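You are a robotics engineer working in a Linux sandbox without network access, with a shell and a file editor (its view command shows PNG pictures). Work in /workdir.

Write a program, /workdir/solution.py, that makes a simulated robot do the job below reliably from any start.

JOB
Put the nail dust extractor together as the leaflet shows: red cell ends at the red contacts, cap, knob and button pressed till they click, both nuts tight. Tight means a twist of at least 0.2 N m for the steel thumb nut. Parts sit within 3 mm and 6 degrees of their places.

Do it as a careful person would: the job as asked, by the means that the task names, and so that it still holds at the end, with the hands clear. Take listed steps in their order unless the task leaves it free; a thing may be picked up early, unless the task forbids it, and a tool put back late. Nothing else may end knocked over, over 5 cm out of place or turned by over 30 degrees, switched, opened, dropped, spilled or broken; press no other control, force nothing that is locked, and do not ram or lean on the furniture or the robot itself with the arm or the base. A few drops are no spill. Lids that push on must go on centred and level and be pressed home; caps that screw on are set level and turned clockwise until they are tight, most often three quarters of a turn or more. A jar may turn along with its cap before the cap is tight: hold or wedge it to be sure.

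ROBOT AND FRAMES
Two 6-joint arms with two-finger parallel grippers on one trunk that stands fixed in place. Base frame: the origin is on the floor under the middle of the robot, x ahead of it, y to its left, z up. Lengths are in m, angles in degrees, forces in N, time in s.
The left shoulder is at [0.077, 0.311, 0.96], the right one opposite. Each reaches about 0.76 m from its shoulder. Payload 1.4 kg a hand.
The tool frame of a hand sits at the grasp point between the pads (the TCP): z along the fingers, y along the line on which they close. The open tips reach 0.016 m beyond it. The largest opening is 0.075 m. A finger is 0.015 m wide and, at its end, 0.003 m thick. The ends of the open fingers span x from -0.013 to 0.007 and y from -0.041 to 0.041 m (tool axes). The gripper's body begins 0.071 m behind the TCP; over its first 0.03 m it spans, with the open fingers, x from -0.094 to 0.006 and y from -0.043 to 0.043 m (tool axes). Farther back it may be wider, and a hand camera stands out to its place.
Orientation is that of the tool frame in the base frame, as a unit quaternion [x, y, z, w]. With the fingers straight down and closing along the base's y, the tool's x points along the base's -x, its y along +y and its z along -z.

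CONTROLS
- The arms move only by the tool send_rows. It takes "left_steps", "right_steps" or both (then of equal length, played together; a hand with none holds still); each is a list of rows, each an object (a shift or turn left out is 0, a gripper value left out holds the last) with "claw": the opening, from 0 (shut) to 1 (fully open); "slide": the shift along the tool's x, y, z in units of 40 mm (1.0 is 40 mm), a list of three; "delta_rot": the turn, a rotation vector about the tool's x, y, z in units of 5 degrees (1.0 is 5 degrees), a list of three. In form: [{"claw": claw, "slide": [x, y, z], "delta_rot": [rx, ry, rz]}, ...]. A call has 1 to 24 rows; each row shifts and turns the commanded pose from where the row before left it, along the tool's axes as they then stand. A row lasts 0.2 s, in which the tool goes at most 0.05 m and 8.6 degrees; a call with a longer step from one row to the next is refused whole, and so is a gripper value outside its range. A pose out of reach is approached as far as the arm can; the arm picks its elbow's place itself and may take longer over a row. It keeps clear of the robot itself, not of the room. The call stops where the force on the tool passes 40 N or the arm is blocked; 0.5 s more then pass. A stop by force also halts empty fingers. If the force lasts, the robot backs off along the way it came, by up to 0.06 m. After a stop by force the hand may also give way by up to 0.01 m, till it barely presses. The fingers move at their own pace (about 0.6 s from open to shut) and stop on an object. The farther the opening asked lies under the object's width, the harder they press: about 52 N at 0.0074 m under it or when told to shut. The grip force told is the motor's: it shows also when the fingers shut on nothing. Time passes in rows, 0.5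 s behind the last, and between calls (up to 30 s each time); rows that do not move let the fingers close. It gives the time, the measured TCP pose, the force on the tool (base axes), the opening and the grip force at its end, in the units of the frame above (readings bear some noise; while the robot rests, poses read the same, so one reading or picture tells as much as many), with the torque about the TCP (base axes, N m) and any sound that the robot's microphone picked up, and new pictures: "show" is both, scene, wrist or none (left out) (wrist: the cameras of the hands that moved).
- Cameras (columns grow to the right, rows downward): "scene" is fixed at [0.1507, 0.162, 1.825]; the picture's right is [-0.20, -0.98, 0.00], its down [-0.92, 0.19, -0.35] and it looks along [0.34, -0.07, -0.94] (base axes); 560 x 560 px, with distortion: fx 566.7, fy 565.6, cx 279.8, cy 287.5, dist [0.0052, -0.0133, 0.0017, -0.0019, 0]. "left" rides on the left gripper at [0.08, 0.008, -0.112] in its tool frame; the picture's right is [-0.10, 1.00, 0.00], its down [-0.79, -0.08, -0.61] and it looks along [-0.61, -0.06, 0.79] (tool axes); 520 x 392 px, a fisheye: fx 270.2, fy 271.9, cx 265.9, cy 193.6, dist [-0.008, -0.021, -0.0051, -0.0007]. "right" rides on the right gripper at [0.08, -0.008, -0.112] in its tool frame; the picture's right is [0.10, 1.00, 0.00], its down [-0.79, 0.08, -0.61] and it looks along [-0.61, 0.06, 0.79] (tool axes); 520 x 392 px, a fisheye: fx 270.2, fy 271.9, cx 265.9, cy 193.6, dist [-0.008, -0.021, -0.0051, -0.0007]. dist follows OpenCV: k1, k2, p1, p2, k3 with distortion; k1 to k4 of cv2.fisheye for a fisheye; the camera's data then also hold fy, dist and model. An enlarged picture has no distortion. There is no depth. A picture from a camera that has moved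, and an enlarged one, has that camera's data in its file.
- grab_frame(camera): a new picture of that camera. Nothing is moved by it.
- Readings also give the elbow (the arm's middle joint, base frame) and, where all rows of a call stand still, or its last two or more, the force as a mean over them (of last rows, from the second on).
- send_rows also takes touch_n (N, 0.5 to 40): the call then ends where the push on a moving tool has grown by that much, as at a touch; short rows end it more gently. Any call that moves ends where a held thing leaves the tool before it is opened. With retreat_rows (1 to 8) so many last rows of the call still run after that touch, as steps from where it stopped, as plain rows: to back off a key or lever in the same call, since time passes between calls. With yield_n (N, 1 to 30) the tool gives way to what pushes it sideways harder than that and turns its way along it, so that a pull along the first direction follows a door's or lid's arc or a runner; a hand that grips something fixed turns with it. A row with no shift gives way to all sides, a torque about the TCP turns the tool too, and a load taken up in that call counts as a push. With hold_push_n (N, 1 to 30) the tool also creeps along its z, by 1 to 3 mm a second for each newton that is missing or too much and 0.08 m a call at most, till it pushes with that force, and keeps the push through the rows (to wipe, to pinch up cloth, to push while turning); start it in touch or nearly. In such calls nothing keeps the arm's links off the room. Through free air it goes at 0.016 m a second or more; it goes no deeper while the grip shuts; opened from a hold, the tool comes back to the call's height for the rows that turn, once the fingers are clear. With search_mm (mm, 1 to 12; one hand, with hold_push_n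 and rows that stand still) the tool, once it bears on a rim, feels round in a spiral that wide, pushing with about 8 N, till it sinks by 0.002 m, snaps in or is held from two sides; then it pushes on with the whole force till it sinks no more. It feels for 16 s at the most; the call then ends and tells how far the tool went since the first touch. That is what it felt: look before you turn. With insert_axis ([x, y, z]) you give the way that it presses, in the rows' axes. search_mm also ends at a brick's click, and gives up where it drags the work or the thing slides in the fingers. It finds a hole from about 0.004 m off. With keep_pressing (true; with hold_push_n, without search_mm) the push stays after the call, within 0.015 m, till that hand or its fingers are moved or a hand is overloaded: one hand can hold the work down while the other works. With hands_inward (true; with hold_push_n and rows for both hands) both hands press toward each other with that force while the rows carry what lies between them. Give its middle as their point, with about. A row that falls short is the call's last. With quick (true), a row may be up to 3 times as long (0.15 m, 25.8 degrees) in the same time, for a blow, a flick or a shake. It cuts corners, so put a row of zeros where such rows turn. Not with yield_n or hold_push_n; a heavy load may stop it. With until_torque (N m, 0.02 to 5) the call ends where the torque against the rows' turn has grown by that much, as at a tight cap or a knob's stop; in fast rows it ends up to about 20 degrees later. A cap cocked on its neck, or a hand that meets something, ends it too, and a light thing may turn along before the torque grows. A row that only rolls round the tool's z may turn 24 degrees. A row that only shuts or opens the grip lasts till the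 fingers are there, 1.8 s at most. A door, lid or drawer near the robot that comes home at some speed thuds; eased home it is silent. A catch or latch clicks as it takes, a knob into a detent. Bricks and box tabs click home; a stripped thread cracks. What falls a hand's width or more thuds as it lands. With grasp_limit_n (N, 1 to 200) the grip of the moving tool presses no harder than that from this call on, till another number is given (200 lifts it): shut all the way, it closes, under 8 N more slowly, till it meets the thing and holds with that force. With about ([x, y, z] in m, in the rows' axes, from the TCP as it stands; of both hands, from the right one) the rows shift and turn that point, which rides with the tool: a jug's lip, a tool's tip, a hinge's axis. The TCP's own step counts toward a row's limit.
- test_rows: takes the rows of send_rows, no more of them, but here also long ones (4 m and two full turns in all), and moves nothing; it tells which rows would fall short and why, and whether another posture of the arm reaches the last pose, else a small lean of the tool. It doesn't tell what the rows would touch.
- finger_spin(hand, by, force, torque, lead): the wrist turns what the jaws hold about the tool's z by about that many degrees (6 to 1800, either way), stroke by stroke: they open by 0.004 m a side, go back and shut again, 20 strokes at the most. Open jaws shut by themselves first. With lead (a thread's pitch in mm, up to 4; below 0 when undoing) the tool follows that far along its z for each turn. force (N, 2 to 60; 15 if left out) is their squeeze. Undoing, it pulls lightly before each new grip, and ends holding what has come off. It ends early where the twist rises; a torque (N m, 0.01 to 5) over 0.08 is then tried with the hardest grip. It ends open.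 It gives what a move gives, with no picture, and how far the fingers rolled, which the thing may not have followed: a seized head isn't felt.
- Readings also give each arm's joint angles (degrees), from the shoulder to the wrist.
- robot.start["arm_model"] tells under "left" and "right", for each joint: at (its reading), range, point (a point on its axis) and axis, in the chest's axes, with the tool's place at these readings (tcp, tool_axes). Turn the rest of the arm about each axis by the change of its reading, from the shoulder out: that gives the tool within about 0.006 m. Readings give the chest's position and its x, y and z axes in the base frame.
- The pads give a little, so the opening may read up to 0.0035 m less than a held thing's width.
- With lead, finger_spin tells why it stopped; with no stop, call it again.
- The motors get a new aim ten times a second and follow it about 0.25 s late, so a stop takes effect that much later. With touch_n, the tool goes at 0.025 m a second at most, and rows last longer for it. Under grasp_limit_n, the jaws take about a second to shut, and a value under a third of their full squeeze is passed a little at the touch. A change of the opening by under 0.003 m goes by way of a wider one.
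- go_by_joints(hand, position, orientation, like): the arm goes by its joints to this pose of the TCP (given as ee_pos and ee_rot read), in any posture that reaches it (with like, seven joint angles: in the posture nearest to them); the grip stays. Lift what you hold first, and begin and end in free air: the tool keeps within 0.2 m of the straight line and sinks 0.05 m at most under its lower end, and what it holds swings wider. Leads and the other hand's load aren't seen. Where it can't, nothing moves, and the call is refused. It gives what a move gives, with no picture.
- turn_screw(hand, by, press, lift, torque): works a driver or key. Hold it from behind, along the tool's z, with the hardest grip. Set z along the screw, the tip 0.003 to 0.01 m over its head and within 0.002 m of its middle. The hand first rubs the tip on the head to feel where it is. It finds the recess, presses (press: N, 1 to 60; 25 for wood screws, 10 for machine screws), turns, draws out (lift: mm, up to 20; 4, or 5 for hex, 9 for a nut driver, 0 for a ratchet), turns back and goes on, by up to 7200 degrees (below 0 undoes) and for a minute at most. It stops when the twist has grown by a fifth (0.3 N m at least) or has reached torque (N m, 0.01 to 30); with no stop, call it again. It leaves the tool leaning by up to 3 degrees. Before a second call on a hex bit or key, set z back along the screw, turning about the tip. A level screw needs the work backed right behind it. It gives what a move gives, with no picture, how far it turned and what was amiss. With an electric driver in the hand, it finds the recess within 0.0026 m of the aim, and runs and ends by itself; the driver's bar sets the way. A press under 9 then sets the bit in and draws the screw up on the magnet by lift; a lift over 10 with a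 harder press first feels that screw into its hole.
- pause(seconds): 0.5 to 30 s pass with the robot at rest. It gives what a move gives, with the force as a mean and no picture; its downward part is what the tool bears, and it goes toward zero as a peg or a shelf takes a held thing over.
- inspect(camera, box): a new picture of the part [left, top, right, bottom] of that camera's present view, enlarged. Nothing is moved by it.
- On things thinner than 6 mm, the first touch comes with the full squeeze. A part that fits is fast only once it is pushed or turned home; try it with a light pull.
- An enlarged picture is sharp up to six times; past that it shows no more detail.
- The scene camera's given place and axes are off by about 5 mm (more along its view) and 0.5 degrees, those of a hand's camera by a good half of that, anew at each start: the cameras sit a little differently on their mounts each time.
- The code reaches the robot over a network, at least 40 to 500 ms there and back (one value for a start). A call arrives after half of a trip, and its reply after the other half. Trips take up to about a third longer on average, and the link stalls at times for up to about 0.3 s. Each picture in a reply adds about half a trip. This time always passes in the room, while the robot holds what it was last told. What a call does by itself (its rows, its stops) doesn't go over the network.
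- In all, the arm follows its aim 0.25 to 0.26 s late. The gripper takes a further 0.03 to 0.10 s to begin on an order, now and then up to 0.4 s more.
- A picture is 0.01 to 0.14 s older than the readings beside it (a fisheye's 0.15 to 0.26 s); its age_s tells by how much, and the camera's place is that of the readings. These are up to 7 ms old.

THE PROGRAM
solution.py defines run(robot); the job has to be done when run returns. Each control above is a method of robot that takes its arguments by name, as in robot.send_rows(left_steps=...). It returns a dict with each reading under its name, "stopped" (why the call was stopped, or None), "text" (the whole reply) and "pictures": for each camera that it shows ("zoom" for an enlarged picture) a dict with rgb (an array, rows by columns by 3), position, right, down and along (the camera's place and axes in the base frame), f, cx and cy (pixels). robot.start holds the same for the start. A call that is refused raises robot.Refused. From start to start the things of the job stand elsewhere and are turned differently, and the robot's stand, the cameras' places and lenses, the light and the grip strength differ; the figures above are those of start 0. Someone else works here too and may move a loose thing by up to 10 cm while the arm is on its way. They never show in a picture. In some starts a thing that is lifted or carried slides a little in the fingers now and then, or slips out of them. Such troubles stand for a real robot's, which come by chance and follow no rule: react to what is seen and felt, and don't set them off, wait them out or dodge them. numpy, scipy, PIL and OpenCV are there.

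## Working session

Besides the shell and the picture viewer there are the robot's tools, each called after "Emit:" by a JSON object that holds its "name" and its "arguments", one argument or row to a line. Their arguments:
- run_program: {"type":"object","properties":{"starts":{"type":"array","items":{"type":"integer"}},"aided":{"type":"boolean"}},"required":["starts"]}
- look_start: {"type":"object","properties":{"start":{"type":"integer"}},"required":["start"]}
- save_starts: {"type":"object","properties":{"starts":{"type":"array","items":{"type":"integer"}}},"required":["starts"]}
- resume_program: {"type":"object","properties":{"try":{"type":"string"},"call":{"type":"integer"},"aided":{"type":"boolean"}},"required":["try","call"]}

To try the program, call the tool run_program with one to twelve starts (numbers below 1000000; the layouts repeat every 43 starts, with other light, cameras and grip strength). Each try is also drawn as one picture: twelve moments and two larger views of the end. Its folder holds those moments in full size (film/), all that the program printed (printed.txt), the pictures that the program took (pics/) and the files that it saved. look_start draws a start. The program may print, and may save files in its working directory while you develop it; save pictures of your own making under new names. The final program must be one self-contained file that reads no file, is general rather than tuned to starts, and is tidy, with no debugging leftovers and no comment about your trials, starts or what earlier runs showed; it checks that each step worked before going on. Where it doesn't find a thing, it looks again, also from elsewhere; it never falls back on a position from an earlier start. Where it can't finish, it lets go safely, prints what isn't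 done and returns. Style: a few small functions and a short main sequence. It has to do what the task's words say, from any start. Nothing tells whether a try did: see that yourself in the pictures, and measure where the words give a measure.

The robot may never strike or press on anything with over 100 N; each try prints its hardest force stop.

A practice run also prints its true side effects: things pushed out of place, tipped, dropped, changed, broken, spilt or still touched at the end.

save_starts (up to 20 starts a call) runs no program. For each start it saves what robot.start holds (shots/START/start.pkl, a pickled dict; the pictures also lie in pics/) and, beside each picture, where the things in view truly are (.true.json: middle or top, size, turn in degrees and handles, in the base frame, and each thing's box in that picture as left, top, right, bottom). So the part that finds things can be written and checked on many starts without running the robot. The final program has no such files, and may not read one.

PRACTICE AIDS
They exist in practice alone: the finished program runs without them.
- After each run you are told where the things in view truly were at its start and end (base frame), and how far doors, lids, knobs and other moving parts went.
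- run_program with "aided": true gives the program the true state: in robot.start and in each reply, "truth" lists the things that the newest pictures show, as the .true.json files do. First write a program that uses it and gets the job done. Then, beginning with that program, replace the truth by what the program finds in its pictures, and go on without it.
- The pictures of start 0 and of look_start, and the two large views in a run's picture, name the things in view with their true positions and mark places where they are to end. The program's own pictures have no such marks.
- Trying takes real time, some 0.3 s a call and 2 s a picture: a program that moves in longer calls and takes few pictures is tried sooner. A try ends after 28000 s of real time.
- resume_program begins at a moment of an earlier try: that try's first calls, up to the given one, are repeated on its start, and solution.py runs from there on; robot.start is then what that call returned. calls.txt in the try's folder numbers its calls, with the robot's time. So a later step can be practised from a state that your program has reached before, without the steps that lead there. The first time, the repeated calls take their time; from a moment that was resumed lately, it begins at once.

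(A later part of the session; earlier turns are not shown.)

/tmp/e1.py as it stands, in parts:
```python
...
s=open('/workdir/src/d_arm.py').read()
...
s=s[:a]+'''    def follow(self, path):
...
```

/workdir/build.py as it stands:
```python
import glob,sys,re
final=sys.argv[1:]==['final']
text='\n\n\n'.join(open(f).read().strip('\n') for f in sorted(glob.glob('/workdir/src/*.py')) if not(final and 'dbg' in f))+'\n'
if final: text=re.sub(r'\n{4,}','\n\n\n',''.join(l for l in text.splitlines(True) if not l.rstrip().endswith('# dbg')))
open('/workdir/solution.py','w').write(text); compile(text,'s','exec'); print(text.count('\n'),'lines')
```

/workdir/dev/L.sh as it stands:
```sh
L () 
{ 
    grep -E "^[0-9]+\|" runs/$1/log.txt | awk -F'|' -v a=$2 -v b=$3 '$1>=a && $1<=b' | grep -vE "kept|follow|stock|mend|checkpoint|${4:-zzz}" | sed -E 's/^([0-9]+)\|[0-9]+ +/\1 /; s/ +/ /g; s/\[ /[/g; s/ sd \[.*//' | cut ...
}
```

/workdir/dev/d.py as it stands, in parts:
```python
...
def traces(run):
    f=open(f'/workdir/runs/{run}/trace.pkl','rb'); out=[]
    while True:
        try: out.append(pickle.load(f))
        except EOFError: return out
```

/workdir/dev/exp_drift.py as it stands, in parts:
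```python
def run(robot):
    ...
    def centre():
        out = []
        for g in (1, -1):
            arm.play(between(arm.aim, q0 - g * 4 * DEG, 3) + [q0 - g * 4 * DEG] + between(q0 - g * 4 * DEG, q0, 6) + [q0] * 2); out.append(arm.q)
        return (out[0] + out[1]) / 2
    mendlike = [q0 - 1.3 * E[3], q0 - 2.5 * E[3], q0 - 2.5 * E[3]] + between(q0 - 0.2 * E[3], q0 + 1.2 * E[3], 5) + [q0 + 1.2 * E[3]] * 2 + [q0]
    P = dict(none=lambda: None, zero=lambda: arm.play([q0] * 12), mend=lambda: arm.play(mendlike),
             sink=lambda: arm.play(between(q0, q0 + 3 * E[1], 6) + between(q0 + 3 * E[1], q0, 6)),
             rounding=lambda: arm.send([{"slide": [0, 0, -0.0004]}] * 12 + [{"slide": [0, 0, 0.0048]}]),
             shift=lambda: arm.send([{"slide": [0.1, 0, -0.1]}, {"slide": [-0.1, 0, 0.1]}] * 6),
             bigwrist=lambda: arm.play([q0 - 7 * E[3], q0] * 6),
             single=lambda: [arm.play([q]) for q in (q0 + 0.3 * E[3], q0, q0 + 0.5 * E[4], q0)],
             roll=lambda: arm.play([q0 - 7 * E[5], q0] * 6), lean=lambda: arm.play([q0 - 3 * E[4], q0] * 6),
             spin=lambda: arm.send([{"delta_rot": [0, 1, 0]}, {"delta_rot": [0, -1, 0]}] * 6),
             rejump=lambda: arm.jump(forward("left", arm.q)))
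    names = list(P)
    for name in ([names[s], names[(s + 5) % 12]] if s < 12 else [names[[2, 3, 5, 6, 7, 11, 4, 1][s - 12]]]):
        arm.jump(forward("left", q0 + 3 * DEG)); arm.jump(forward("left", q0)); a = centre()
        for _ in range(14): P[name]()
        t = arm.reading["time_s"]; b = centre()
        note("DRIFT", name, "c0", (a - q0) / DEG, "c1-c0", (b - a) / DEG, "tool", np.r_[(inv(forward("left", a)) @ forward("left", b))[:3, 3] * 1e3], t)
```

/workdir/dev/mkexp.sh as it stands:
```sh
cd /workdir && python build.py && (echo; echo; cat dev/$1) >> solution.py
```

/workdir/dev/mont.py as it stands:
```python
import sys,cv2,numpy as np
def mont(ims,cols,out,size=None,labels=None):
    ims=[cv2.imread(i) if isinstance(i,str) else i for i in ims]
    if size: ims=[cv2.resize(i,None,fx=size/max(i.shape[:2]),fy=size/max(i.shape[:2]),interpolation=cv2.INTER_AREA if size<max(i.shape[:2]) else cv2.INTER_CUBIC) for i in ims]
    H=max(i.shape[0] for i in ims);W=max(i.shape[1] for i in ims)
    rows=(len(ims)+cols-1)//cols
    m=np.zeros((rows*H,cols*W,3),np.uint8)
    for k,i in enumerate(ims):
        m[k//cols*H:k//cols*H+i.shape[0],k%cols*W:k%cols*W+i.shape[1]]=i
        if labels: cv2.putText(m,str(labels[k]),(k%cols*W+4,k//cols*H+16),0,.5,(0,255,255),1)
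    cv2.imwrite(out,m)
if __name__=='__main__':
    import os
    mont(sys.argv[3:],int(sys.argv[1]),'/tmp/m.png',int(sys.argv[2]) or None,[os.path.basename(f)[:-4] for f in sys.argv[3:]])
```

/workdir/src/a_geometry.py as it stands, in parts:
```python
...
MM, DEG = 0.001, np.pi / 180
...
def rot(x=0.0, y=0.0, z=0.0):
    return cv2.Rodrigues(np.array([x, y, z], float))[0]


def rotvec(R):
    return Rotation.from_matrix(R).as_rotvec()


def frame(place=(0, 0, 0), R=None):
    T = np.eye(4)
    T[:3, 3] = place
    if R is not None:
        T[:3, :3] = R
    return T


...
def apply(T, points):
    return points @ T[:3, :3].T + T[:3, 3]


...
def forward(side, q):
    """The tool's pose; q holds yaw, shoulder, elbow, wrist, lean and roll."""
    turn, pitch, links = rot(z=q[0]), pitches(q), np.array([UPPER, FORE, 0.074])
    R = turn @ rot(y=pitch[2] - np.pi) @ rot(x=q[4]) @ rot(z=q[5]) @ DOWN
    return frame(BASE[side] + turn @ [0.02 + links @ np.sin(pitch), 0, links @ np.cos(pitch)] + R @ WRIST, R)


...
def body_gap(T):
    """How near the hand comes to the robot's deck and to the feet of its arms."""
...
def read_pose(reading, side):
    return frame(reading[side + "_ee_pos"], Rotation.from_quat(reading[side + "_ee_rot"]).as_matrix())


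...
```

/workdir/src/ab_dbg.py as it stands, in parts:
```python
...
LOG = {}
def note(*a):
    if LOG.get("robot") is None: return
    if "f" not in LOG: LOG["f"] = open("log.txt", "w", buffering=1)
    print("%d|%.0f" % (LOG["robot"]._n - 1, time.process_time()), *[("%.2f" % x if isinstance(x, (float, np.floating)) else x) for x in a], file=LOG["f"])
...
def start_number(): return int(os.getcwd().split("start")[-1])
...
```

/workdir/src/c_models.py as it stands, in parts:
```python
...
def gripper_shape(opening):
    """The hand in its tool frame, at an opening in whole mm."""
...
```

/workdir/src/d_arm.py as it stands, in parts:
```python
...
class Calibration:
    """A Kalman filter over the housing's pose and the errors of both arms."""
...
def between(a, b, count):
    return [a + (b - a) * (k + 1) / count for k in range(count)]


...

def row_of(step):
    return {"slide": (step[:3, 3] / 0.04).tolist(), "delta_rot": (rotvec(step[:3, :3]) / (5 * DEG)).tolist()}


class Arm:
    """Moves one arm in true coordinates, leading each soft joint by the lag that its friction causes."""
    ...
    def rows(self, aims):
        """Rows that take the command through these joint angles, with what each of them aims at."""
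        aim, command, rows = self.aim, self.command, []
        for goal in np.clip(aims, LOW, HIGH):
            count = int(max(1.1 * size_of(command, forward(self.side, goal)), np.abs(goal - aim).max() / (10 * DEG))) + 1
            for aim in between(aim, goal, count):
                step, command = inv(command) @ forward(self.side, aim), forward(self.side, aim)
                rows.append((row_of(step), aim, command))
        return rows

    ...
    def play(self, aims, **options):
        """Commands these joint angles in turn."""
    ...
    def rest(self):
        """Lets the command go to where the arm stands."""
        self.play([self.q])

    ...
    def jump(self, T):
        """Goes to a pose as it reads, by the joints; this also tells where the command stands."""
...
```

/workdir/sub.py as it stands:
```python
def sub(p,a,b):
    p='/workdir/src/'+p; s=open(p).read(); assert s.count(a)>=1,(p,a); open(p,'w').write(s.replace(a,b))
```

```bash
cd /workdir
cd dev && cat > dr.py <<'EOF'
from d import *
E=np.eye(6)*DEG
class A(Arm):
    def __init__(me,q0,H): me.side='left'; me.aim=q0; me.command=forward('left',q0); me.sim=me.command.copy(); me.H=H; me.halted=None
    def send(me,rows,**o):
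        for r in rows:
            me.sim=me.H(me.sim,np.array(r.get('slide',[0,0,0.])),np.array(r.get('delta_rot',[0,0,0.])))
        if hasattr(me.H,'end'): me.sim=me.H.end(me.sim)
def rel(fs,fr): return lambda T,s,r: T@frame(fs(s)*.04,rot(*(fr(r)*5*DEG)))
I=lambda x:x
def ab(dp,dq):
    def f(T): return frame(T[:3,3].round(dp),Rotation.from_quat(Rotation.from_matrix(T[:3,:3]).as_quat().round(dq)).as_matrix())
    return f
def absrow(dp,dq): return lambda T,s,r: ab(dp,dq)(rel(I,I)(T,s,r))
def abscall(dp,dq):
    h=rel(I,I); h.end=ab(dp,dq); return h
HS={'s2':rel(lambda s:s.round(2),I),'s3':rel(lambda s:s.round(3),I),'mm.1':rel(lambda s:(s*40).round(1)/40,I),'r2':rel(I,lambda r:r.round(2)),'r1':rel(I,lambda r:r.round(1)),
 'abs4,4':absrow(4,4),'abs4,3':absrow(4,3),'abs4,9':absrow(4,9),'call3,3':abscall(3,3),'call4,3':abscall(4,3)}
obs={('bigwrist',0):'[6.4 0 -4.7]',('bigwrist',1):'[3.6 -1.2 -6.3]',('roll',0):'[6.7 .5 .9]',('sink',0):'[-1.6 1 2.3]',('sink',1):'[-2.3 -.7 2]',('mend',0):'[-2.6 -.9 -.6]',('mend',1):'[-1.3 -3.2 -1.1]',('lean',0):'[-.6 -2.8 3.2]',('rounding',0):'[2.8 .2 4.6]',('single',0):'[1.2 -.4 .8]'}
for (name,far),o in obs.items():
    q0=np.array([5,38,45,60,10,10.] if not far else [5,20,85,45,10,10.])*DEG; out=[]
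    for hn,H in HS.items():
        arm=A(q0,H)
        mendlike=[q0-1.3*E[3],q0-2.5*E[3],q0-2.5*E[3]]+between(q0-.2*E[3],q0+1.2*E[3],5)+[q0+1.2*E[3]]*2+[q0]
        P=dict(mend=lambda: arm.play(mendlike),sink=lambda: arm.play(between(q0,q0+3*E[1],6)+between(q0+3*E[1],q0,6)),rounding=lambda: arm.send([{"slide":[0,0,-0.0004]}]*12+[{"slide":[0,0,0.0048]}]),
          bigwrist=lambda: arm.play([q0-7*E[3],q0]*6),single=lambda:[arm.play([q]) for q in (q0+.3*E[3],q0,q0+.5*E[4],q0)],roll=lambda: arm.play([q0-7*E[5],q0]*6),lean=lambda: arm.play([q0-3*E[4],q0]*6))
        for _ in range(14): P[name]()
        out.append(hn+str(((inv(arm.command)@arm.sim)[:3,3]*1e3).round(1)).replace('  ',' '))
    print(name,far,'OBS',o,' '.join(out))
EOF
python dr.py
```

```text
bigwrist 0 OBS [6.4 0 -4.7] s2[-5.9 25.5 24.7] s3[-1.3 -1.4 -0.9] mm.1[ 4.1 0.2 -7.2] r2[-0.1 0.7 0.5] r1[-0.6 7.5 7.2] abs4,4[-0.1 0. -0. ] abs4,3[ 4.1 10.6 -2.9] abs4,9[-0.1 0. -0. ] call3,3[ 0.2 -0.3 0.4] call4,3[0. 0. 0.]
bigwrist 1 OBS [3.6 -1.2 -6.3] s2[-5.9 25.5 24.7] s3[-1.3 -1.4 -0.9] mm.1[ 4.1 0.2 -7.2] r2[-0.1 0.7 0.5] r1[-0.6 7.5 7.2] abs4,4[ 0. 0. -0.] abs4,3[ 0. 0. -0.] abs4,9[ 0. 0. -0.] call3,3[-0.1 -0. -0.1] call4,3[ 0. 0. -0.]
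roll 0 OBS [6.7 .5 .9] s2[-13.7 -0.8  0. ] s3[ 1.3 0.1 -0. ] mm.1[5.1 0.3 0. ] r2[-0. 0. 0.] r1[-0. 0. 0.] abs4,4[0. 0. 0.] abs4,3[0. 0. 0.] abs4,9[0. 0. 0.] call3,3[ 0.2 -0.3 0.4] call4,3[0. 0. 0.]
sink 0 OBS [-1.6 1 2.3] s2[30.7 -0.6 0.7] s3[ 0.5 -0.8 -1.9] mm.1[-2.8 -0.8 1.6] r2[-0.1 -0.1 0. ] r1[-0.  0.8 0.1] abs4,4[ 0. -0.1 -0. ] abs4,3[ 0. -0.1 -0. ] abs4,9[ 0. -0.1 -0. ] call3,3[ 0.2 -0.3 0.4] call4,3[0. 0. 0.]
sink 1 OBS [-2.3 -.7 2] s2[-2.3 -0.7 1.4] s3[ 1. -0.6 -2.1] mm.1[-2.3 -0.6 1.3] r2[-0.1 -0.1 0. ] r1[-0.  0.6 0.1] abs4,4[-0. -0. 0.] abs4,3[-0. -0. 0.] abs4,9[-0. -0. 0.] call3,3[-0.1 -0. -0.1] call4,3[ 0. 0. -0.]
mend 0 OBS [-2.6 -.9 -.6] s2[ 6.7  4.8 -11.1] s3[0.7 0.3 0.7] mm.1[-1.5 -2.2 -1.2] r2[-0. -0. -0.1] r1[-0.1 0.8 0.4] abs4,4[ 1.1 0.5 -0.8] abs4,3[ 0.1 -0. -0.1] abs4,9[0. 0. 0.] call3,3[ 0.2 -0.3 0.4] call4,3[0. 0. 0.]
mend 1 OBS [-1.3 -3.2 -1.1] s2[ 6.7  4.8 -11.1] s3[0.7 0.3 0.7] mm.1[-1.5 -2.2 -1.2] r2[-0. -0. -0.1] r1[-0.1 0.8 0.4] abs4,4[-0. -0. 0.] abs4,3[-0.8 0.7 -0.4] abs4,9[-0. -0. 0.] call3,3[-0.1 -0. -0.1] call4,3[ 0. 0. -0.]
lean 0 OBS [-.6 -2.8 3.2] s2[ 0.2 -1. -29.6] s3[ 0.3 1.7 -1.9] mm.1[ 0.3 -1.9 4.8] r2[-0.  0. -0.1] r1[-0. -0.  0.5] abs4,4[0. 0. 0.] abs4,3[0. 0. 0.] abs4,9[0. 0. 0.] call3,3[ 0.2 -0.3 0.4] call4,3[0. 0. 0.]
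rounding 0 OBS [2.8 .2 4.6] s2[0. 0. 0.] s3[-0. -0.  2.8] mm.1[-0. -0.  2.8] r2[-0. -0. -0.] r1[-0. -0. -0.] abs4,4[ 0.7 -0.5 3. ] abs4,3[ 0.7 -0.5 3. ] abs4,9[ 0.7 -0.5 3. ] call3,3[ 0.2 -0.3 0.4] call4,3[0. 0. 0.]
single 0 OBS [1.2 -.4 .8] s2[ 0. -0.  0.3] s3[ 0. -0.  0.3] mm.1[ 0. -0.  0.3] r2[0. 0. 0.] r1[0. 0. 0.1] abs4,4[0. 0. 0.] abs4,3[0. 0. 0.] abs4,9[0. 0. 0.] call3,3[-0.4 -0.3 -0.4] call4,3[0. 0. 0.]
```

```bash
cd /workdir/dev && cat >> dr.py <<'EOF'
print()
import re
O={}
for f in glob.glob('/workdir/runs/01[89]_*/log.txt'):
    for l in open(f):
        if 'DRIFT' in l:
            v=[np.array(x.split(),float) for x in re.findall(r'\[([^\]]*)\]',l)]; far=int(f.split('start')[1].split('/')[0])>=12
            q0=np.array([5,38,45,60,10,10.] if not far else [5,20,85,45,10,10.])*DEG
            O.setdefault((l.split()[2],far),[]).append(rotvec((inv(forward('left',q0+v[0]*DEG))@forward('left',q0+(v[0]+v[1])*DEG))[:3,:3])/DEG)
for (name,far),o in obs.items():
    q0=np.array([5,38,45,60,10,10.] if not far else [5,20,85,45,10,10.])*DEG; out=[]
    for d in (1,2):
        arm=A(q0,rel(lambda s:(s*40).round(1)/40,lambda r:(r*5).round(d)/5))
        mendlike=[q0-1.3*E[3],q0-2.5*E[3],q0-2.5*E[3]]+between(q0-.2*E[3],q0+1.2*E[3],5)+[q0+1.2*E[3]]*2+[q0]
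        P=dict(mend=lambda: arm.play(mendlike),sink=lambda: arm.play(between(q0,q0+3*E[1],6)+between(q0+3*E[1],q0,6)),rounding=lambda: 0,
          bigwrist=lambda: arm.play([q0-7*E[3],q0]*6),single=lambda:[arm.play([q]) for q in (q0+.3*E[3],q0,q0+.5*E[4],q0)],roll=lambda: arm.play([q0-7*E[5],q0]*6),lean=lambda: arm.play([q0-3*E[4],q0]*6))
        for _ in range(14): P[name]()
        D=inv(arm.command)@arm.sim; out+=[(rotvec(D[:3,:3])/DEG).round(1),(D[:3,3]*1e3).round(1)]
    print(name,far,'OBS',np.mean(O[name,far],0).round(1),'| .1deg',*out[:2],'| .01',*out[2:])
EOF
python dr.py | tail -10
```

```text
bigwrist 0 OBS [-0.1  0.5  0.1] | .1deg [-0.  0. -0.] [ 4.   0.9 -6.7] | .01 [ 0. -0.  0.] [ 4.1  0.1 -7.1]
bigwrist 1 OBS [ 0.2  0.2 -0. ] | .1deg [-0.  0. -0.] [ 4.   0.9 -6.7] | .01 [-0.  0. -0.] [ 4.1  0.1 -7.1]
roll 0 OBS [-0.1  0.3  0. ] | .1deg [-0.  0. -0.] [5.1 0.3 0. ] | .01 [-0.  0. -0.] [5.1 0.3 0. ]
sink 0 OBS [-0.   0.1 -0. ] | .1deg [ 0. -0.  0.] [-2.9 -0.9  1.6] | .01 [0. 0. 0.] [-2.7 -0.8  1.6]
sink 1 OBS [ 0.1 -0.1  0. ] | .1deg [0. 0. 0.] [-2.4 -0.7  1.3] | .01 [-0. -0. -0.] [-2.3 -0.7  1.3]
mend 0 OBS [ 0.  -0.1 -0. ] | .1deg [ 2.8 -0.  -2.8] [-1.6 -2.  -1. ] | .01 [ 0. -0.  0.] [-1.5 -2.2 -1.2]
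mend 1 OBS [ 0.1  0.1 -0.3] | .1deg [ 2.8 -0.  -2.8] [-1.6 -2.  -1. ] | .01 [ 0. -0.  0.] [-1.5 -2.2 -1.2]
lean 0 OBS [ 0.1 -0.2 -0.1] | .1deg [0. 0. 0.] [ 0.3 -1.9  5.3] | .01 [ 0. -0.  0.] [ 0.3 -1.9  4.7]
rounding 0 OBS [-0.1  0.5  0.2] | .1deg [0. 0. 0.] [0. 0. 0.] | .01 [0. 0. 0.] [0. 0. 0.]
single 0 OBS [-0.1  0.1  0.1] | .1deg [-0. -0. -0.] [ 0.  -0.   0.3] | .01 [0. 0. 0.] [ 0.  -0.   0.3]
```

```bash
cd /workdir && python - <<'EOF'
from sub import sub
sub('d_arm.py','''def row_of(step):
    return {"slide": (step[:3, 3] / 0.04).tolist(), "delta_rot": (rotvec(step[:3, :3]) / (5 * DEG)).tolist()}
''','''def row_towards(command, T):
    """A row, and the command that it leaves; the robot counts in tenths of a mm and hundredths of a degree."""
    step = inv(command) @ T
    shift, turn = step[:3, 3].round(4), (rotvec(step[:3, :3]) / DEG).round(2)
    return {"slide": (shift / 0.04).tolist(), "delta_rot": (turn / 5).tolist()}, command @ frame(shift, rot(*turn * DEG))
''')
sub('d_arm.py','''                step, command = inv(command) @ forward(self.side, aim), forward(self.side, aim)
                rows.append((row_of(step), aim, command))''','''                row, command = row_towards(command, forward(self.side, aim))
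                rows.append((row, aim, command))''')
EOF
cat > dev/exp_drift.py <<'EOF'
def run(robot):
    LOG["robot"] = robot
    s = start_number()
    arm = Arm(robot, "left", Calibration())
    q0 = np.array([[5, 40, 42, 60, 10, 10.], [5, 35, 52, 55, 10, 10.], [5, 28, 68, 50, 10, 10.]][s % 3]) * DEG
    E = np.eye(6) * DEG
    def centre(tag):
        out = []
        for g in (1, -1):
            arm.play(between(arm.aim, q0 - g * 4 * DEG, 3) + [q0 - g * 4 * DEG] + between(q0 - g * 4 * DEG, q0, 6) + [q0] * 2); out.append((arm.q - q0) / DEG)
        note("DRIFT", tag, "mid", (out[0] + out[1])[1:4] / 2, "half", (out[1] - out[0])[1:4] / 2)
    arm.jump(forward("left", q0 + 3 * DEG)); arm.jump(forward("left", q0))
    for _ in range(4): centre("A")
    for _ in range(42): arm.play([q0 - 7 * E[5], q0] * 2) if _ < 0 else None
    for _ in range(5): arm.play([q0 - 7 * E[5], q0] * 12)
    centre("roll")
    for _ in range(4):
        arm.jump(forward("left", q0 + 8 * DEG)); arm.jump(forward("left", q0)); centre("B")
    for _ in range(3):
        arm.rest(); arm.jump(forward("left", arm.q)); centre("J")
    arm.rest(); a = arm.q; out = []
    for k in range(14):
        q = arm.q; arm.play([q - 1.3 * E[3], q - 2.5 * E[3], q - 2.5 * E[3]] + between(q - 0.2 * E[3], q + 1.2 * E[3], 5) + [q + 1.2 * E[3]] * 2 + [q]); out.append((arm.q - q) / DEG)
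    note("DRIFT mend elbow", np.array(out)[:, 2]); note("DRIFT mend wrist", np.array(out)[:, 3])
    centre("end")
EOF
sh dev/mkexp.sh exp_drift.py
```

```text
1891 lines
```

Emit:
{"name": "run_program", "arguments": {
  "starts": [0,1,2]
}}

```text
start 0: the program ran to its end; ended at 161 s after 62 calls; force stops 0; side effects: none; picture: runs/020_start0/film.png
truly, at the start (base frame, m): extractor housing middle [0.563, 0.02, 0.798], turned -90.0 degrees; fan motor middle [0.507, 0.464, 0.763], turned 16.0 degrees; fan wheel middle [0.481, 0.273, 0.755], turned -85.0 degrees; battery cell middle [0.5, -0.195, 0.753], turned -90.0 degrees; battery cell middle [0.392, -0.144, 0.75], turned -42.0 degrees; wrist rest middle [0.409, -0.317, 0.767], turned 50.0 degrees; filter frame middle [0.626, 0.233, 0.756], turned -90.0 degrees; pleated filter middle [0.651, 0.393, 0.754], turned -178.0 degrees; pleated filter middle [0.668, -0.342, 0.754], turned -66.0 degrees; copper grille middle [0.625, -0.178, 0.758], turned -13.0 degrees; rubber washer middle [0.367, 0.261, 0.744], turned -148.0 degrees; rubber washer middle [0.378, 0.003, 0.744], turned -142.0 degrees; yellow fan cap middle [0.518, 0.188, 0.752], turned 90.0 degrees; speed knob middle [0.451, 0.182, 0.754], turned -73.0 degrees; power button middle [0.394, 0.216, 0.747], turned 108.0 degrees; steel thumb nut middle [0.5, -0.115, 0.752], turned 90.0 degrees
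truly, at the end (base frame, m): extractor housing middle [0.563, 0.02, 0.798], turned -90.0 degrees; fan motor middle [0.507, 0.464, 0.763], turned 16.0 degrees; fan wheel middle [0.481, 0.273, 0.755], turned -85.0 degrees; battery cell middle [0.5, -0.195, 0.753], turned -90.0 degrees; battery cell middle [0.392, -0.144, 0.75], turned -42.0 degrees; wrist rest middle [0.409, -0.317, 0.767], turned 50.0 degrees; filter frame middle [0.626, 0.233, 0.756], turned -90.0 degrees; pleated filter middle [0.651, 0.393, 0.754], turned -178.0 degrees; pleated filter middle [0.668, -0.342, 0.754], turned -66.0 degrees; copper grille middle [0.625, -0.178, 0.758], turned -13.0 degrees; rubber washer middle [0.367, 0.261, 0.744], turned -148.0 degrees; rubber washer middle [0.378, 0.003, 0.744], turned -142.0 degrees; yellow fan cap middle [0.518, 0.188, 0.752], turned 90.0 degrees; speed knob middle [0.451, 0.182, 0.754], turned -73.0 degrees; power button middle [0.394, 0.216, 0.747], turned 108.0 degrees; steel thumb nut middle [0.5, -0.115, 0.752], turned 90.0 degrees

start 1: the program ran to its end; ended at 160 s after 62 calls; force stops 0; side effects: none; picture: runs/020_start1/film.png
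truly, at the start (base frame, m): extractor housing middle [0.473, -0.018, 0.798], turned -89.0 degrees; fan motor middle [0.341, 0.217, 0.769], turned -79.0 degrees; fan wheel middle [0.372, 0.311, 0.755], turned -89.0 degrees; battery cell middle [0.396, -0.28, 0.753], turned 94.0 degrees; battery cell middle [0.309, -0.199, 0.751], turned -175.0 degrees; wrist rest middle [0.354, -0.432, 0.765], turned 77.0 degrees; filter frame middle [0.532, 0.196, 0.756], turned -89.0 degrees; pleated filter middle [0.601, 0.37, 0.754], turned 82.0 degrees; pleated filter middle [0.644, -0.394, 0.752], turned -85.0 degrees; copper grille middle [0.539, -0.23, 0.758], turned -89.0 degrees; rubber washer middle [0.546, 0.308, 0.75], turned 22.0 degrees; rubber washer middle [0.448, 0.335, 0.75], turned -68.0 degrees; yellow fan cap middle [0.423, 0.169, 0.752], turned 179.0 degrees; speed knob middle [0.38, 0.148, 0.754], turned 91.0 degrees; power button middle [0.252, 0.202, 0.747], turned -13.0 degrees; steel thumb nut middle [0.436, -0.139, 0.752], turned 34.0 degrees
truly, at the end (base frame, m): extractor housing middle [0.473, -0.018, 0.798], turned -89.0 degrees; fan motor middle [0.341, 0.217, 0.769], turned -79.0 degrees; fan wheel middle [0.372, 0.311, 0.755], turned -89.0 degrees; battery cell middle [0.396, -0.28, 0.753], turned 94.0 degrees; battery cell middle [0.309, -0.199, 0.751], turned -175.0 degrees; wrist rest middle [0.354, -0.432, 0.765], turned 77.0 degrees; filter frame middle [0.532, 0.196, 0.756], turned -89.0 degrees; pleated filter middle [0.601, 0.37, 0.754], turned 82.0 degrees; pleated filter middle [0.644, -0.394, 0.752], turned -85.0 degrees; copper grille middle [0.539, -0.23, 0.758], turned -89.0 degrees; rubber washer middle [0.546, 0.308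, 0.75], turned 22.0 degrees; rubber washer middle [0.448, 0.335, 0.75], turned -68.0 degrees; yellow fan cap middle [0.423, 0.169, 0.752], turned 179.0 degrees; speed knob middle [0.38, 0.148, 0.754], turned 91.0 degrees; power button middle [0.252, 0.202, 0.747], turned -13.0 degrees; steel thumb nut middle [0.436, -0.139, 0.752], turned 34.0 degrees

start 2: the program ran to its end; ended at 162 s after 62 calls; force stops 0; side effects: none; picture: runs/020_start2/film.png
truly, at the start (base frame, m): extractor housing middle [0.413, 0.07, 0.798], turned -90.0 degrees; fan motor middle [0.239, 0.134, 0.767], turned -63.0 degrees; fan wheel middle [0.347, 0.457, 0.755], turned -84.0 degrees; battery cell middle [0.35, -0.145, 0.753], turned -90.0 degrees; battery cell middle [0.203, -0.153, 0.747], turned -116.0 degrees; wrist rest middle [0.312, -0.28, 0.767], turned 96.0 degrees; filter frame middle [0.476, 0.283, 0.756], turned -90.0 degrees; pleated filter middle [0.539, 0.466, 0.753], turned -55.0 degrees; pleated filter middle [0.458, -0.367, 0.751], turned -142.0 degrees; copper grille middle [0.476, -0.143, 0.758], turned -90.0 degrees; rubber washer middle [0.324, 0.365, 0.75], turned 10.0 degrees; rubber washer middle [0.296, -0.1, 0.75], turned -171.0 degrees; yellow fan cap middle [0.385, 0.188, 0.752], turned -1.0 degrees; speed knob middle [0.368, 0.284, 0.754], turned 1.0 degrees; power button middle [0.269, 0.271, 0.753], turned -143.0 degrees; steel thumb nut middle [0.357, -0.056, 0.752], turned 41.0 degrees
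truly, at the end (base frame, m): extractor housing middle [0.413, 0.07, 0.798], turned -90.0 degrees; fan motor middle [0.239, 0.134, 0.767], turned -63.0 degrees; fan wheel middle [0.347, 0.457, 0.755], turned -84.0 degrees; battery cell middle [0.35, -0.145, 0.753], turned -90.0 degrees; battery cell middle [0.203, -0.153, 0.747], turned -116.0 degrees; wrist rest middle [0.312, -0.28, 0.767], turned 96.0 degrees; filter frame middle [0.476, 0.283, 0.756], turned -90.0 degrees; pleated filter middle [0.539, 0.466, 0.753], turned -55.0 degrees; pleated filter middle [0.458, -0.367, 0.751], turned -142.0 degrees; copper grille middle [0.476, -0.143, 0.758], turned -90.0 degrees; rubber washer middle [0.324, 0.365, 0.75], turned 10.0 degrees; rubber washer middle [0.296, -0.1, 0.75], turned -171.0 degrees; yellow fan cap middle [0.385, 0.188, 0.752], turned -1.0 degrees; speed knob middle [0.368, 0.284, 0.754], turned 1.0 degrees; power button middle [0.269, 0.271, 0.753], turned -143.0 degrees; steel thumb nut middle [0.357, -0.056, 0.752], turned 41.0 degrees
```

```bash
cd /workdir && for d in runs/020_start*; do grep -h -E "DRIFT|TEXT|STOP" $d/log.txt | sed -E 's/ +/ /g' | cut -d' ' -f3- | cut -c1-150; echo; done
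```

```text
A mid [0.46 0.22 0.01] half [1.85 0.89 1.19]
A mid [ 0.34 0.07 -0.05] half [1.71 0.04 1.14]
A mid [ 0.35 0.26 -0.03] half [1.92 0.15 1.57]
A mid [ 0.35 0.34 -0.06] half [1.77 1.05 1.13]
roll mid [ 0.19 0.23 -0.12] half [1.91 0.7 1.43]
B mid [ 0.26 0.41 -0.2 ] half [1.83 0.91 1.43]
B mid [ 0.13 0.59 -0.21] half [1.57 1.3 0.89]
B mid [ 0.35 0.37 -0.03] half [2.16 0.17 1.57]
B mid [ 0.17 0.24 -0.01] half [1.95 0.34 1.48]
J mid [ 0.07 0.83 -0.38] half [2.04 0.45 1.46]
J mid [ 0.18 0.54 -0.23] half [2.03 0.33 1.39]
J mid [ 0.18 0.03 -0.16] half [1.79 0.66 1.26]
mend elbow [-0. -0.01 -0. 0.18 0.04 -0.01 0.01 0.08 -0.01 0.01 -0. 0.09 0.03 -0.02]
mend wrist [ 0.1 -0.01 0.06 0.21 -0.26 -0.22 -0.18 -0.21 0.35 -0.3 -0.09 -0.09 -0.08 0.36]
end mid [0.47 0.38 0.11] half [1.75 0.9 1.15]

A mid [0.51 0.05 0.09] half [1.71 1.07 1.12]
A mid [ 0.67 -0.47 0.41] half [1.83 0.55 1.18]
A mid [0.27 0.19 0.08] half [1.79 0.95 1.13]
A mid [0.17 0.32 0.03] half [1.88 0.69 1.31]
roll mid [ 0.15 0.46 -0.29] half [1.63 1.13 1. ]
B mid [ 0.24 0.6 -0.11] half [1.74 0.9 1.09]
B mid [ 0.4 0.32 -0.02] half [1.61 0.94 0.88]
B mid [ 0.31 0.22 -0.17] half [1.78 0.8 1.2 ]
B mid [0.44 0.05 0.11] half [1.67 0.95 1.18]
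J mid [ 0.38 0.25 -0.06] half [1.68 1.15 0.96]
J mid [0.4 0.07 0.07] half [1.6 1. 1.1]
J mid [ 0.41 -0.18 0.28] half [1.92 0.3 1.13]
mend elbow [ 0. -0.03 0.02 -0.08 0.01 -0.02 0.08 0.02 0.01 -0.03 0.04 -0.04 -0. 0. ]
mend wrist [ 0.26 0.17 -0.28 0.01 0.11 -0.02 -0.01 -0.09 -0.08 -0.13 0.17 0.11 0.03 0. ]
end mid [0.43 0.51 0.1 ] half [1.61 0.71 0.9 ]

A mid [0.27 0.21 0.11] half [1.72 0.89 1.22]
A mid [ 0.41 0.08 -0.12] half [1.59 1.13 0.75]
A mid [0.07 0.46 0.07] half [1.82 0.77 1.26]
A mid [ 0.04 0.56 -0.25] half [1.69 0.98 1.08]
roll mid [ 0.93 -0.89 0.44] half [1.68 0.71 1.36]
B mid [ 0.18 0.25 -0.01] half [1.63 1. 1.15]
B mid [ 0.36 0.1 -0.11] half [1.97 0.71 1.19]
B mid [ 0.31 0.18 -0.1 ] half [1.49 1.13 1.08]
B mid [ 0.44 -0.02 0.09] half [1.47 1.1 1.18]
J mid [-0.03 0.27 0.01] half [1.75 0.74 1.1 ]
J mid [ 0.15 0.52 -0.3 ] half [1.87 0.62 1.3 ]
J mid [ 0.31 0.33 -0.03] half [1.51 1.24 0.98]
mend elbow [ 0.06 -0.06 0.01 0.05 -0. -0.06 0.07 -0.13 0.08 -0.07 -0.06 0.13 -0.03 -0.05]
mend wrist [ 0.26 0.45 0.08 -0.03 0.02 -0.22 -0.41 0.3 -0.15 0.26 0.22 -0.01 0.03 -0.17]
end mid [ 0.3 -0.11 0.25] half [1.81 0.62 1.36]
```

```bash
cd /workdir; . dev/L.sh; W=230 L 017_start13 645 720 "TRUTH|sink|genexpr|seat|guide| at " | grep -E "plan|TEXT|TROUB|reloc" ; W=230 L 017_start13 883 930 "TRUTH|sink" | grep -E "plan|TEXT|TROUB|reloc"; echo; W=230 L 017_start4 191 470 | grep -E "plan|TEXT|TROUB|put down"; W=200 L 017_start7 1315 1325 | grep -E "STOP|TEXT|twist|stroke"
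```

```text
654 relocated washer 0.62 [-5.87 0.62 -1.33 3.93 -2.46 0.34] z 746.27 tilt 4.44
657 relocated washer 0.58 [3.69 0.72 -1.64 1.16 -12.89 0.3 ] z 744.63 tilt 17.23
660 relocated washer 0.59 [-0.23 0.24 0.47 0.38 -2.6 0.1 ] z 745.10 tilt 19.84
661 TEXT right hand out of reach, approached as far as the arm can: row 5 (row 5: the arm would meet the robot's body; short by 0.007 m and 0.0 degrees)
661 TROUBLE the right arm was stopped: out of reach
668 relocated washer 0.44 [-2.93 -3.71 9.68 7.26 12.19 2.76] z 754.77 tilt 11.23
671 relocated washer 0.62 [2.86 3.33 -8.75 -7.74 -11.25 -2.69] z 746.02 tilt 18.87
674 relocated washer 0.58 [0.28 0.03 -0.15 0.09 -1.02 0.03] z 745.87 tilt 19.90
883 plan nut right seat cost 3.74 tilt 0.00 25.50 49.50 41.50 [35. 21. 144. 10. 11. -83.] [29. 50. 61. 72. 2. 58.]
887 relocated nut 0.67 [-2.03 -2.57 1.82 -12.34 -0.36 0.02] z 737.91 tilt 0.30
887 plan nut right seat cost 4.22 tilt 0.00 25.50 49.50 41.50 [42. 20. 139. 23. 1. -105.] [29. 50. 61. 72. 2. 58.]
890 relocated nut 0.68 [0.52 -0.24 0.16 -0.24 0.57 0. ] z 738.06 tilt 0.62
891 TEXT right hand out of reach, approached as far as the arm can: row 4 (row 4: the arm would meet the robot's body; short by 0.005 m and 0.0 degrees)
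891 TROUBLE the right arm was stopped: out of reach
895 plan nut right seat cost 5.18 tilt 0.00 25.50 49.50 41.50 [42. 20. 139. 23. 1. -105.] [29. 50. 61. 72. 2. 58.]
898 relocated nut 0.69 [-0.63 0.39 0.06 -0.17 0.64 -0. ] z 738.13 tilt 0.66
899 TEXT right hand out of reach, approached as far as the arm can: row 4 (row 4: the arm would meet the robot's body; short by 0.013 m and 0.0 degrees)
899 TROUBLE the right arm was stopped: out of reach
903 plan nut right seat cost 5.70 tilt 30.00 25.50 49.50 41.50 [39. 19. 142. 16. 31. 76.] [22. 28. 101. 25. 13. 18.]
906 TEXT right hand out of reach, approached as far as the arm can: row 11 (row 11: the arm would meet the robot's body; short by 0.003 m and 5.0 degrees)
906 TROUBLE the right arm was stopped: out of reach
910 plan nut right rest cost 5.64 tilt 15.00 25.50 41.50 49.50 [33. 30. 128. 30. 15. -66.] [16. 52. 84. 61. 2. -4.]
914 relocated nut 0.67 [-0.99 -1.48 -0.9 -1.77 -0.46 0. ] z 737.22 tilt 1.83

191 plan cell right seat cost 0.52 tilt 5.00 14 38 24 [8. 21. 134. 11. 5. 15.] [43. 28. 112. 33. 6. 45.]
194 plan cell right rest cost 6.14 tilt 15.00 49 73 73 [-7. 24. 139. 30. 4. -11.] [64. 57. 73. 48. -13. 85.]
238 TROUBLE the hand does not get to its place
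242 plan cell right rest cost 5.74 tilt 0.00 14 38 38 [12. 6. 159. 13. 2. 60.] [49. 63. 58. 56. 2. -50.]
247 TEXT right hand out of reach, approached as far as the arm can: row 4 (row 4: the arm would meet the robot's body; short by 0.014 m and 0.0 degrees)
247 TROUBLE the right arm was stopped: out of reach
251 plan cell right rest cost 6.29 tilt 15.00 49 73 73 [-7. 25. 137. 30. 5. -10.] [64. 57. 72. 49. -13. 85.]
308 TROUBLE the hand does not get to its place
312 plan cell right rest cost 6.58 tilt 15.00 49 73 73 [-7. 24. 140. 29. 5. -11.] [63. 57. 73. 48. -13. 86.]
354 TROUBLE the hand does not get to its place
358 plan cell right rest cost 6.75 tilt 0.00 14 38 38 [12. 6. 159. 13. 2. 60.] [49. 63. 58. 56. 2. -50.]
362 TEXT right hand out of reach, approached as far as the arm can: row 4 (row 4: the arm would meet the robot's body; short by 0.012 m and 0.0 degrees)
362 TROUBLE the right arm was stopped: out of reach
366 plan cell right rest cost 7.09 tilt 15.00 49 73 73 [-7. 24. 139. 30. 5. -11.] [64. 57. 73. 48. -13. 85.]
415 put down [-0.81 2.46 2.15 0.3 -0.12 0.11]
418 plan cell right seat cost 0.49 tilt 5.00 14 38 24 [54. 61. 60. 51. 3. 6.] [43. 28. 112. 33. 6. 45.]
463 plan cell right shove cost 8.24 tilt 176.67 0 0 0 [9. 23. 131. 23. 2. -9.] [5. 35. 111. 32. 2. -6.]
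1319 stroke False hand [-0.1 -2.84 7.29 -0.41 -0.52 -0.59]
1321 right STOP stopped in row 15 (right hand): the held thing left the tool; the commanded pose is now the measured one
```

```bash
cd /workdir/dev && cat body.py | head -70; cat > bg.py <<'EOF'
from d import *
balls = np.array([[87, 0, -120, 22], [-79, 0, -86, 44], [-43, 0, -199, 47], [0, 44, -80, 4], [0, -44, -80, 4],[0, 41, -5, 9], [0, -41, -5, 9]]) * MM
for run in sorted(glob.glob('/workdir/runs/01[2-7]_*')):
    try: T=traces(run.split('/')[-1])
    except Exception: continue
    for t in T:
        if "meet the robot" in t['r']['text'] or 'itself' in t['r']['text']:
            P=read_pose(t['r'],t['side']); x,y,z=apply(P,balls[:,:3]).T
            deck=norm(np.maximum([x-0.162,np.abs(y)-0.438,z-0.856,0.777-z],0),axis=0)-balls[:,3]
            print(run[14:],t['n'],t['side'][0],(t['q']/DEG).round(),(P[:3,3]*1e3).round(),'deck',(deck*1e3).round(),'gap %.0f'%(body_gap(P)*1e3),t['r']['text'].split('short by ')[1][:22])
EOF
python bg.py
```

```text
from d import *
from scipy.optimize import least_squares
D,free=pickle.load(open('/tmp/body.pkl','rb')); D=np.array(D); free=np.array(free)
def gap(p,T):
    S=p[:-8].reshape(-1,4); x1,y1,z0,z1,r,zb,_,_=p[-8:]
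    c=np.einsum('nij,kj->nki',T[:,:3,:3],S[:,:3])+T[:,None,:3,3]*1e3
    d=np.stack([c[...,0]-x1,np.abs(c[...,1])-y1,np.maximum(z0-c[...,2],c[...,2]-z1)],-1)
    deck=norm(np.maximum(d,0),axis=-1)+np.minimum(d.max(-1),0)
    e=np.stack([np.hypot(c[...,0]-60,c[...,1]-300)-r,c[...,2]-zb],-1)
    base=norm(np.maximum(e,0),axis=-1)+np.minimum(e.max(-1),0)
    return (np.minimum(deck,base)-S[:,3]).min(1)
best=None; rng=np.random.default_rng(0)
for k in range(12):
    p0=np.r_[80,0,-115,35, -44,0,-130,45, -44,0,-200,45, -44,30,-75,30, -44,-30,-75,30, -5,30,-5,15,-5,-30,-5,15, 140,420,800,850,50,990,0,0.]
    p1=p0+rng.normal(size=len(p0))*8*(k>0)
    f=lambda p:np.r_[gap(p,D),np.minimum(gap(p,free),0),(p-p0)*.05]
    r=least_squares(f,p1,loss='soft_l1',f_scale=2)
    if best is None or r.cost<best.cost: best=r
p=best.x; print(p[:-8].reshape(-1,4).round(),p[-8:].round()); g=gap(p,D); print(np.percentile(g,[0,2,10,50,90,98,100]),np.percentile(gap(p,free),[0,5]))
for i in np.argsort(-g)[:8]: print(g[i].round(),D[i,:3,3],inverse('left',D[i])/DEG)
012_start16 152 r [  3.  10. 153.  14.  -2. -31.] [ 233. -272.  762.] deck [-3. 90. 97. 82. 41. 81. 43.] gap -3 0.004 m and 1.0 degree
012_start16 153 r [  3.  10. 153.  14.  -2. -31.] [ 233. -272.  762.] deck [-3. 91. 97. 82. 41. 81. 43.] gap -3 0.004 m and 1.0 degree
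012_start16 154 r [  3.  10. 153.  14.  -2. -31.] [ 233. -273.  762.] deck [-3. 91. 97. 82. 41. 81. 43.] gap -3 0.005 m and 1.0 degree
012_start16 155 r [  3.  10. 153.  14.  -2. -31.] [ 233. -273.  762.] deck [-3. 91. 97. 82. 41. 81. 43.] gap -3 0.005 m and 1.0 degree
012_start16 156 r [  3.   9. 153.  14.  -2. -31.] [ 233. -273.  762.] deck [-3. 91. 97. 82. 41. 82. 44.] gap -3 0.005 m and 1.0 degree
012_start16 157 r [  3.   9. 153.  14.  -2. -31.] [ 233. -273.  762.] deck [-3. 91. 97. 82. 41. 82. 44.] gap -3 0.005 m and 1.0 degree
012_start16 221 l [-43.   2. 163.  -9.   7. -30.] [241. 188. 769.] deck [-10.  25.  61.  85.   6. 105.  35.] gap -10 0.003 m and 1.0 degree
014_start13 632 r [ 64.  23. 124.  11.  -5.  27.] [247.  13. 796.] deck [ 44.  31.  94.  20. 108.  35. 115.] gap 20 0.009 m and 1.0 degree
017_start13 661 r [ 67.  29. 114.  23. -12.  24.] [248.  15. 798.] deck [ 45.  25.  92.  17. 105.  36. 114.] gap 17 0.007 m and 0.0 degree
017_start13 891 r [  41.   11.  136.   37.    1. -105.] [ 218. -100.  808.] deck [ 54.  59. 127. 100.  37.  84.  11.] gap 11 0.005 m and 0.0 degree
017_start13 899 r [  42.    9.  135.   38.    1. -105.] [217. -98. 816.] deck [ 62.  62. 133. 102.  43.  83.  10.] gap 10 0.013 m and 0.0 degree
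017_start13 906 r [ 40.   2. 132.  45.  24.  28.] [ 193. -126.  863.] deck [ 80.  88. 173.  92. 106.  17.  59.] gap 17 0.003 m and 5.0 degree
017_start4 247 r [ 12. -10. 152.  35.   2.  60.] [ 224. -296.  821.] deck [ 64.  56. 133.  44. 108.  14.  92.] gap 14 0.014 m and 0.0 degree
017_start4 362 r [ 12.  -9. 152.  35.   2.  60.] [ 224. -298.  819.] deck [ 63.  55. 131.  42. 107.  14.  92.] gap 14 0.012 m and 0.0 degree
```

```bash
cd /workdir/dev && cat > bg.py <<'EOF'
from d import *
balls = np.array([[87, 0, -120, 22], [-79, 0, -86, 44], [-43, 0, -199, 47], [0, 44, -80, 4], [0, -44, -80, 4],[0, 41, -5, 9], [0, -41, -5, 9]]) * MM
def dk(p):
    x,y,z=p.T; return norm(np.maximum([x-0.162,np.abs(y)-0.438,z-0.856,0.777-z],0),axis=0)
ok=[]
for run in sorted(glob.glob('/workdir/runs/01[4-7]_*')):
    try: T=traces(run.split('/')[-1])
    except Exception: continue
    for t in T:
        P=read_pose(t['r'],t['side']); w=round(t['r'][t['side']+'_grip_width']*1e3)
        if body_gap(P)>.04: continue
        g=gripper_shape(w).points; d=dk(apply(P,g)); i=d.argmin()
        if "meet the robot" in t['r']['text']: print(run[14:],t['n'],w,'gap %.0f'%(body_gap(P)*1e3),'shape %.0f'%(d[i]*1e3),(g[i]*1e3).round(),apply(P,g[i]).round(3))
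        else: ok.append((round(body_gap(P)*1e3),round(d[i]*1e3),w,run[14:],t['n']))
print(sorted(ok,key=lambda o:o[1])[:400:16]); print(sorted(ok)[:200:16])
EOF
python bg.py
```

```text
014_start13 632 75 gap 20 shape 10 [-56.  58. -64.] [0.17 0.05 0.86]
017_start13 661 75 gap 17 shape 10 [-92.  58. -64.] [0.17 0.1  0.85]
017_start13 891 75 gap 11 shape 5 [  6. -58. -43.] [ 0.17 -0.12  0.85]
017_start13 899 75 gap 10 shape 5 [  6. -56. -38.] [ 0.17 -0.12  0.86]
017_start13 906 75 gap 17 shape 4 [ 4. 38. 16.] [ 0.15 -0.11  0.86]
017_start4 247 75 gap 14 shape 7 [  6.  56. -38.] [ 0.17 -0.29  0.86]
017_start4 362 75 gap 14 shape 6 [  6.  56. -38.] [ 0.17 -0.29  0.86]
[(17, 4, 75, '017_start13', 907), (15, 10, 75, '017_start13', 675), (18, 12, 62, '017_start13', 65), (13, 13, 35, '014_start13', 652), (23, 14, 75, '014_start19', 1323), (14, 15, 75, '017_start13', 903), (14, 18, 75, '017_start4', 244), (17, 19, 75, '017_start4', 252), (19, 22, 62, '017_start13', 61), (25, 25, 75, '017_start13', 915), (22, 26, 75, '017_start13', 57), (24, 29, 50, '016_start10', 267), (31, 31, 75, '014_start19', 1320), (37, 34, 75, '017_start13', 669), (29, 36, 50, '017_start10', 156), (28, 36, 50, '017_start7', 1101), (29, 38, 41, '016_start1', 433), (20, 39, 75, '017_start4', 338), (22, 40, 75, '017_start4', 355), (39, 41, 50, '017_start7', 1103), (16, 43, 74, '017_start4', 291), (27, 44, 75, '017_start4', 312), (21, 45, 75, '017_start4', 238), (36, 47, 50, '014_start19', 73), (35, 48, 62, '017_start8', 73)]
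[(6, 57, 38, '017_start6', 276), (12, 5, 75, '017_start13', 893), (13, 46, 75, '017_start4', 309), (14, 61, 38, '017_start6', 267), (15, 43, 75, '017_start4', 303), (16, 19, 75, '017_start4', 366), (17, 19, 75, '017_start13', 886), (18, 12, 62, '017_start13', 65), (19, 22, 62, '017_start13', 61), (20, 13, 62, '017_start13', 66), (20, 45, 75, '017_start4', 217), (21, 45, 75, '017_start4', 228), (22, 13, 75, '014_start19', 1295)]
```

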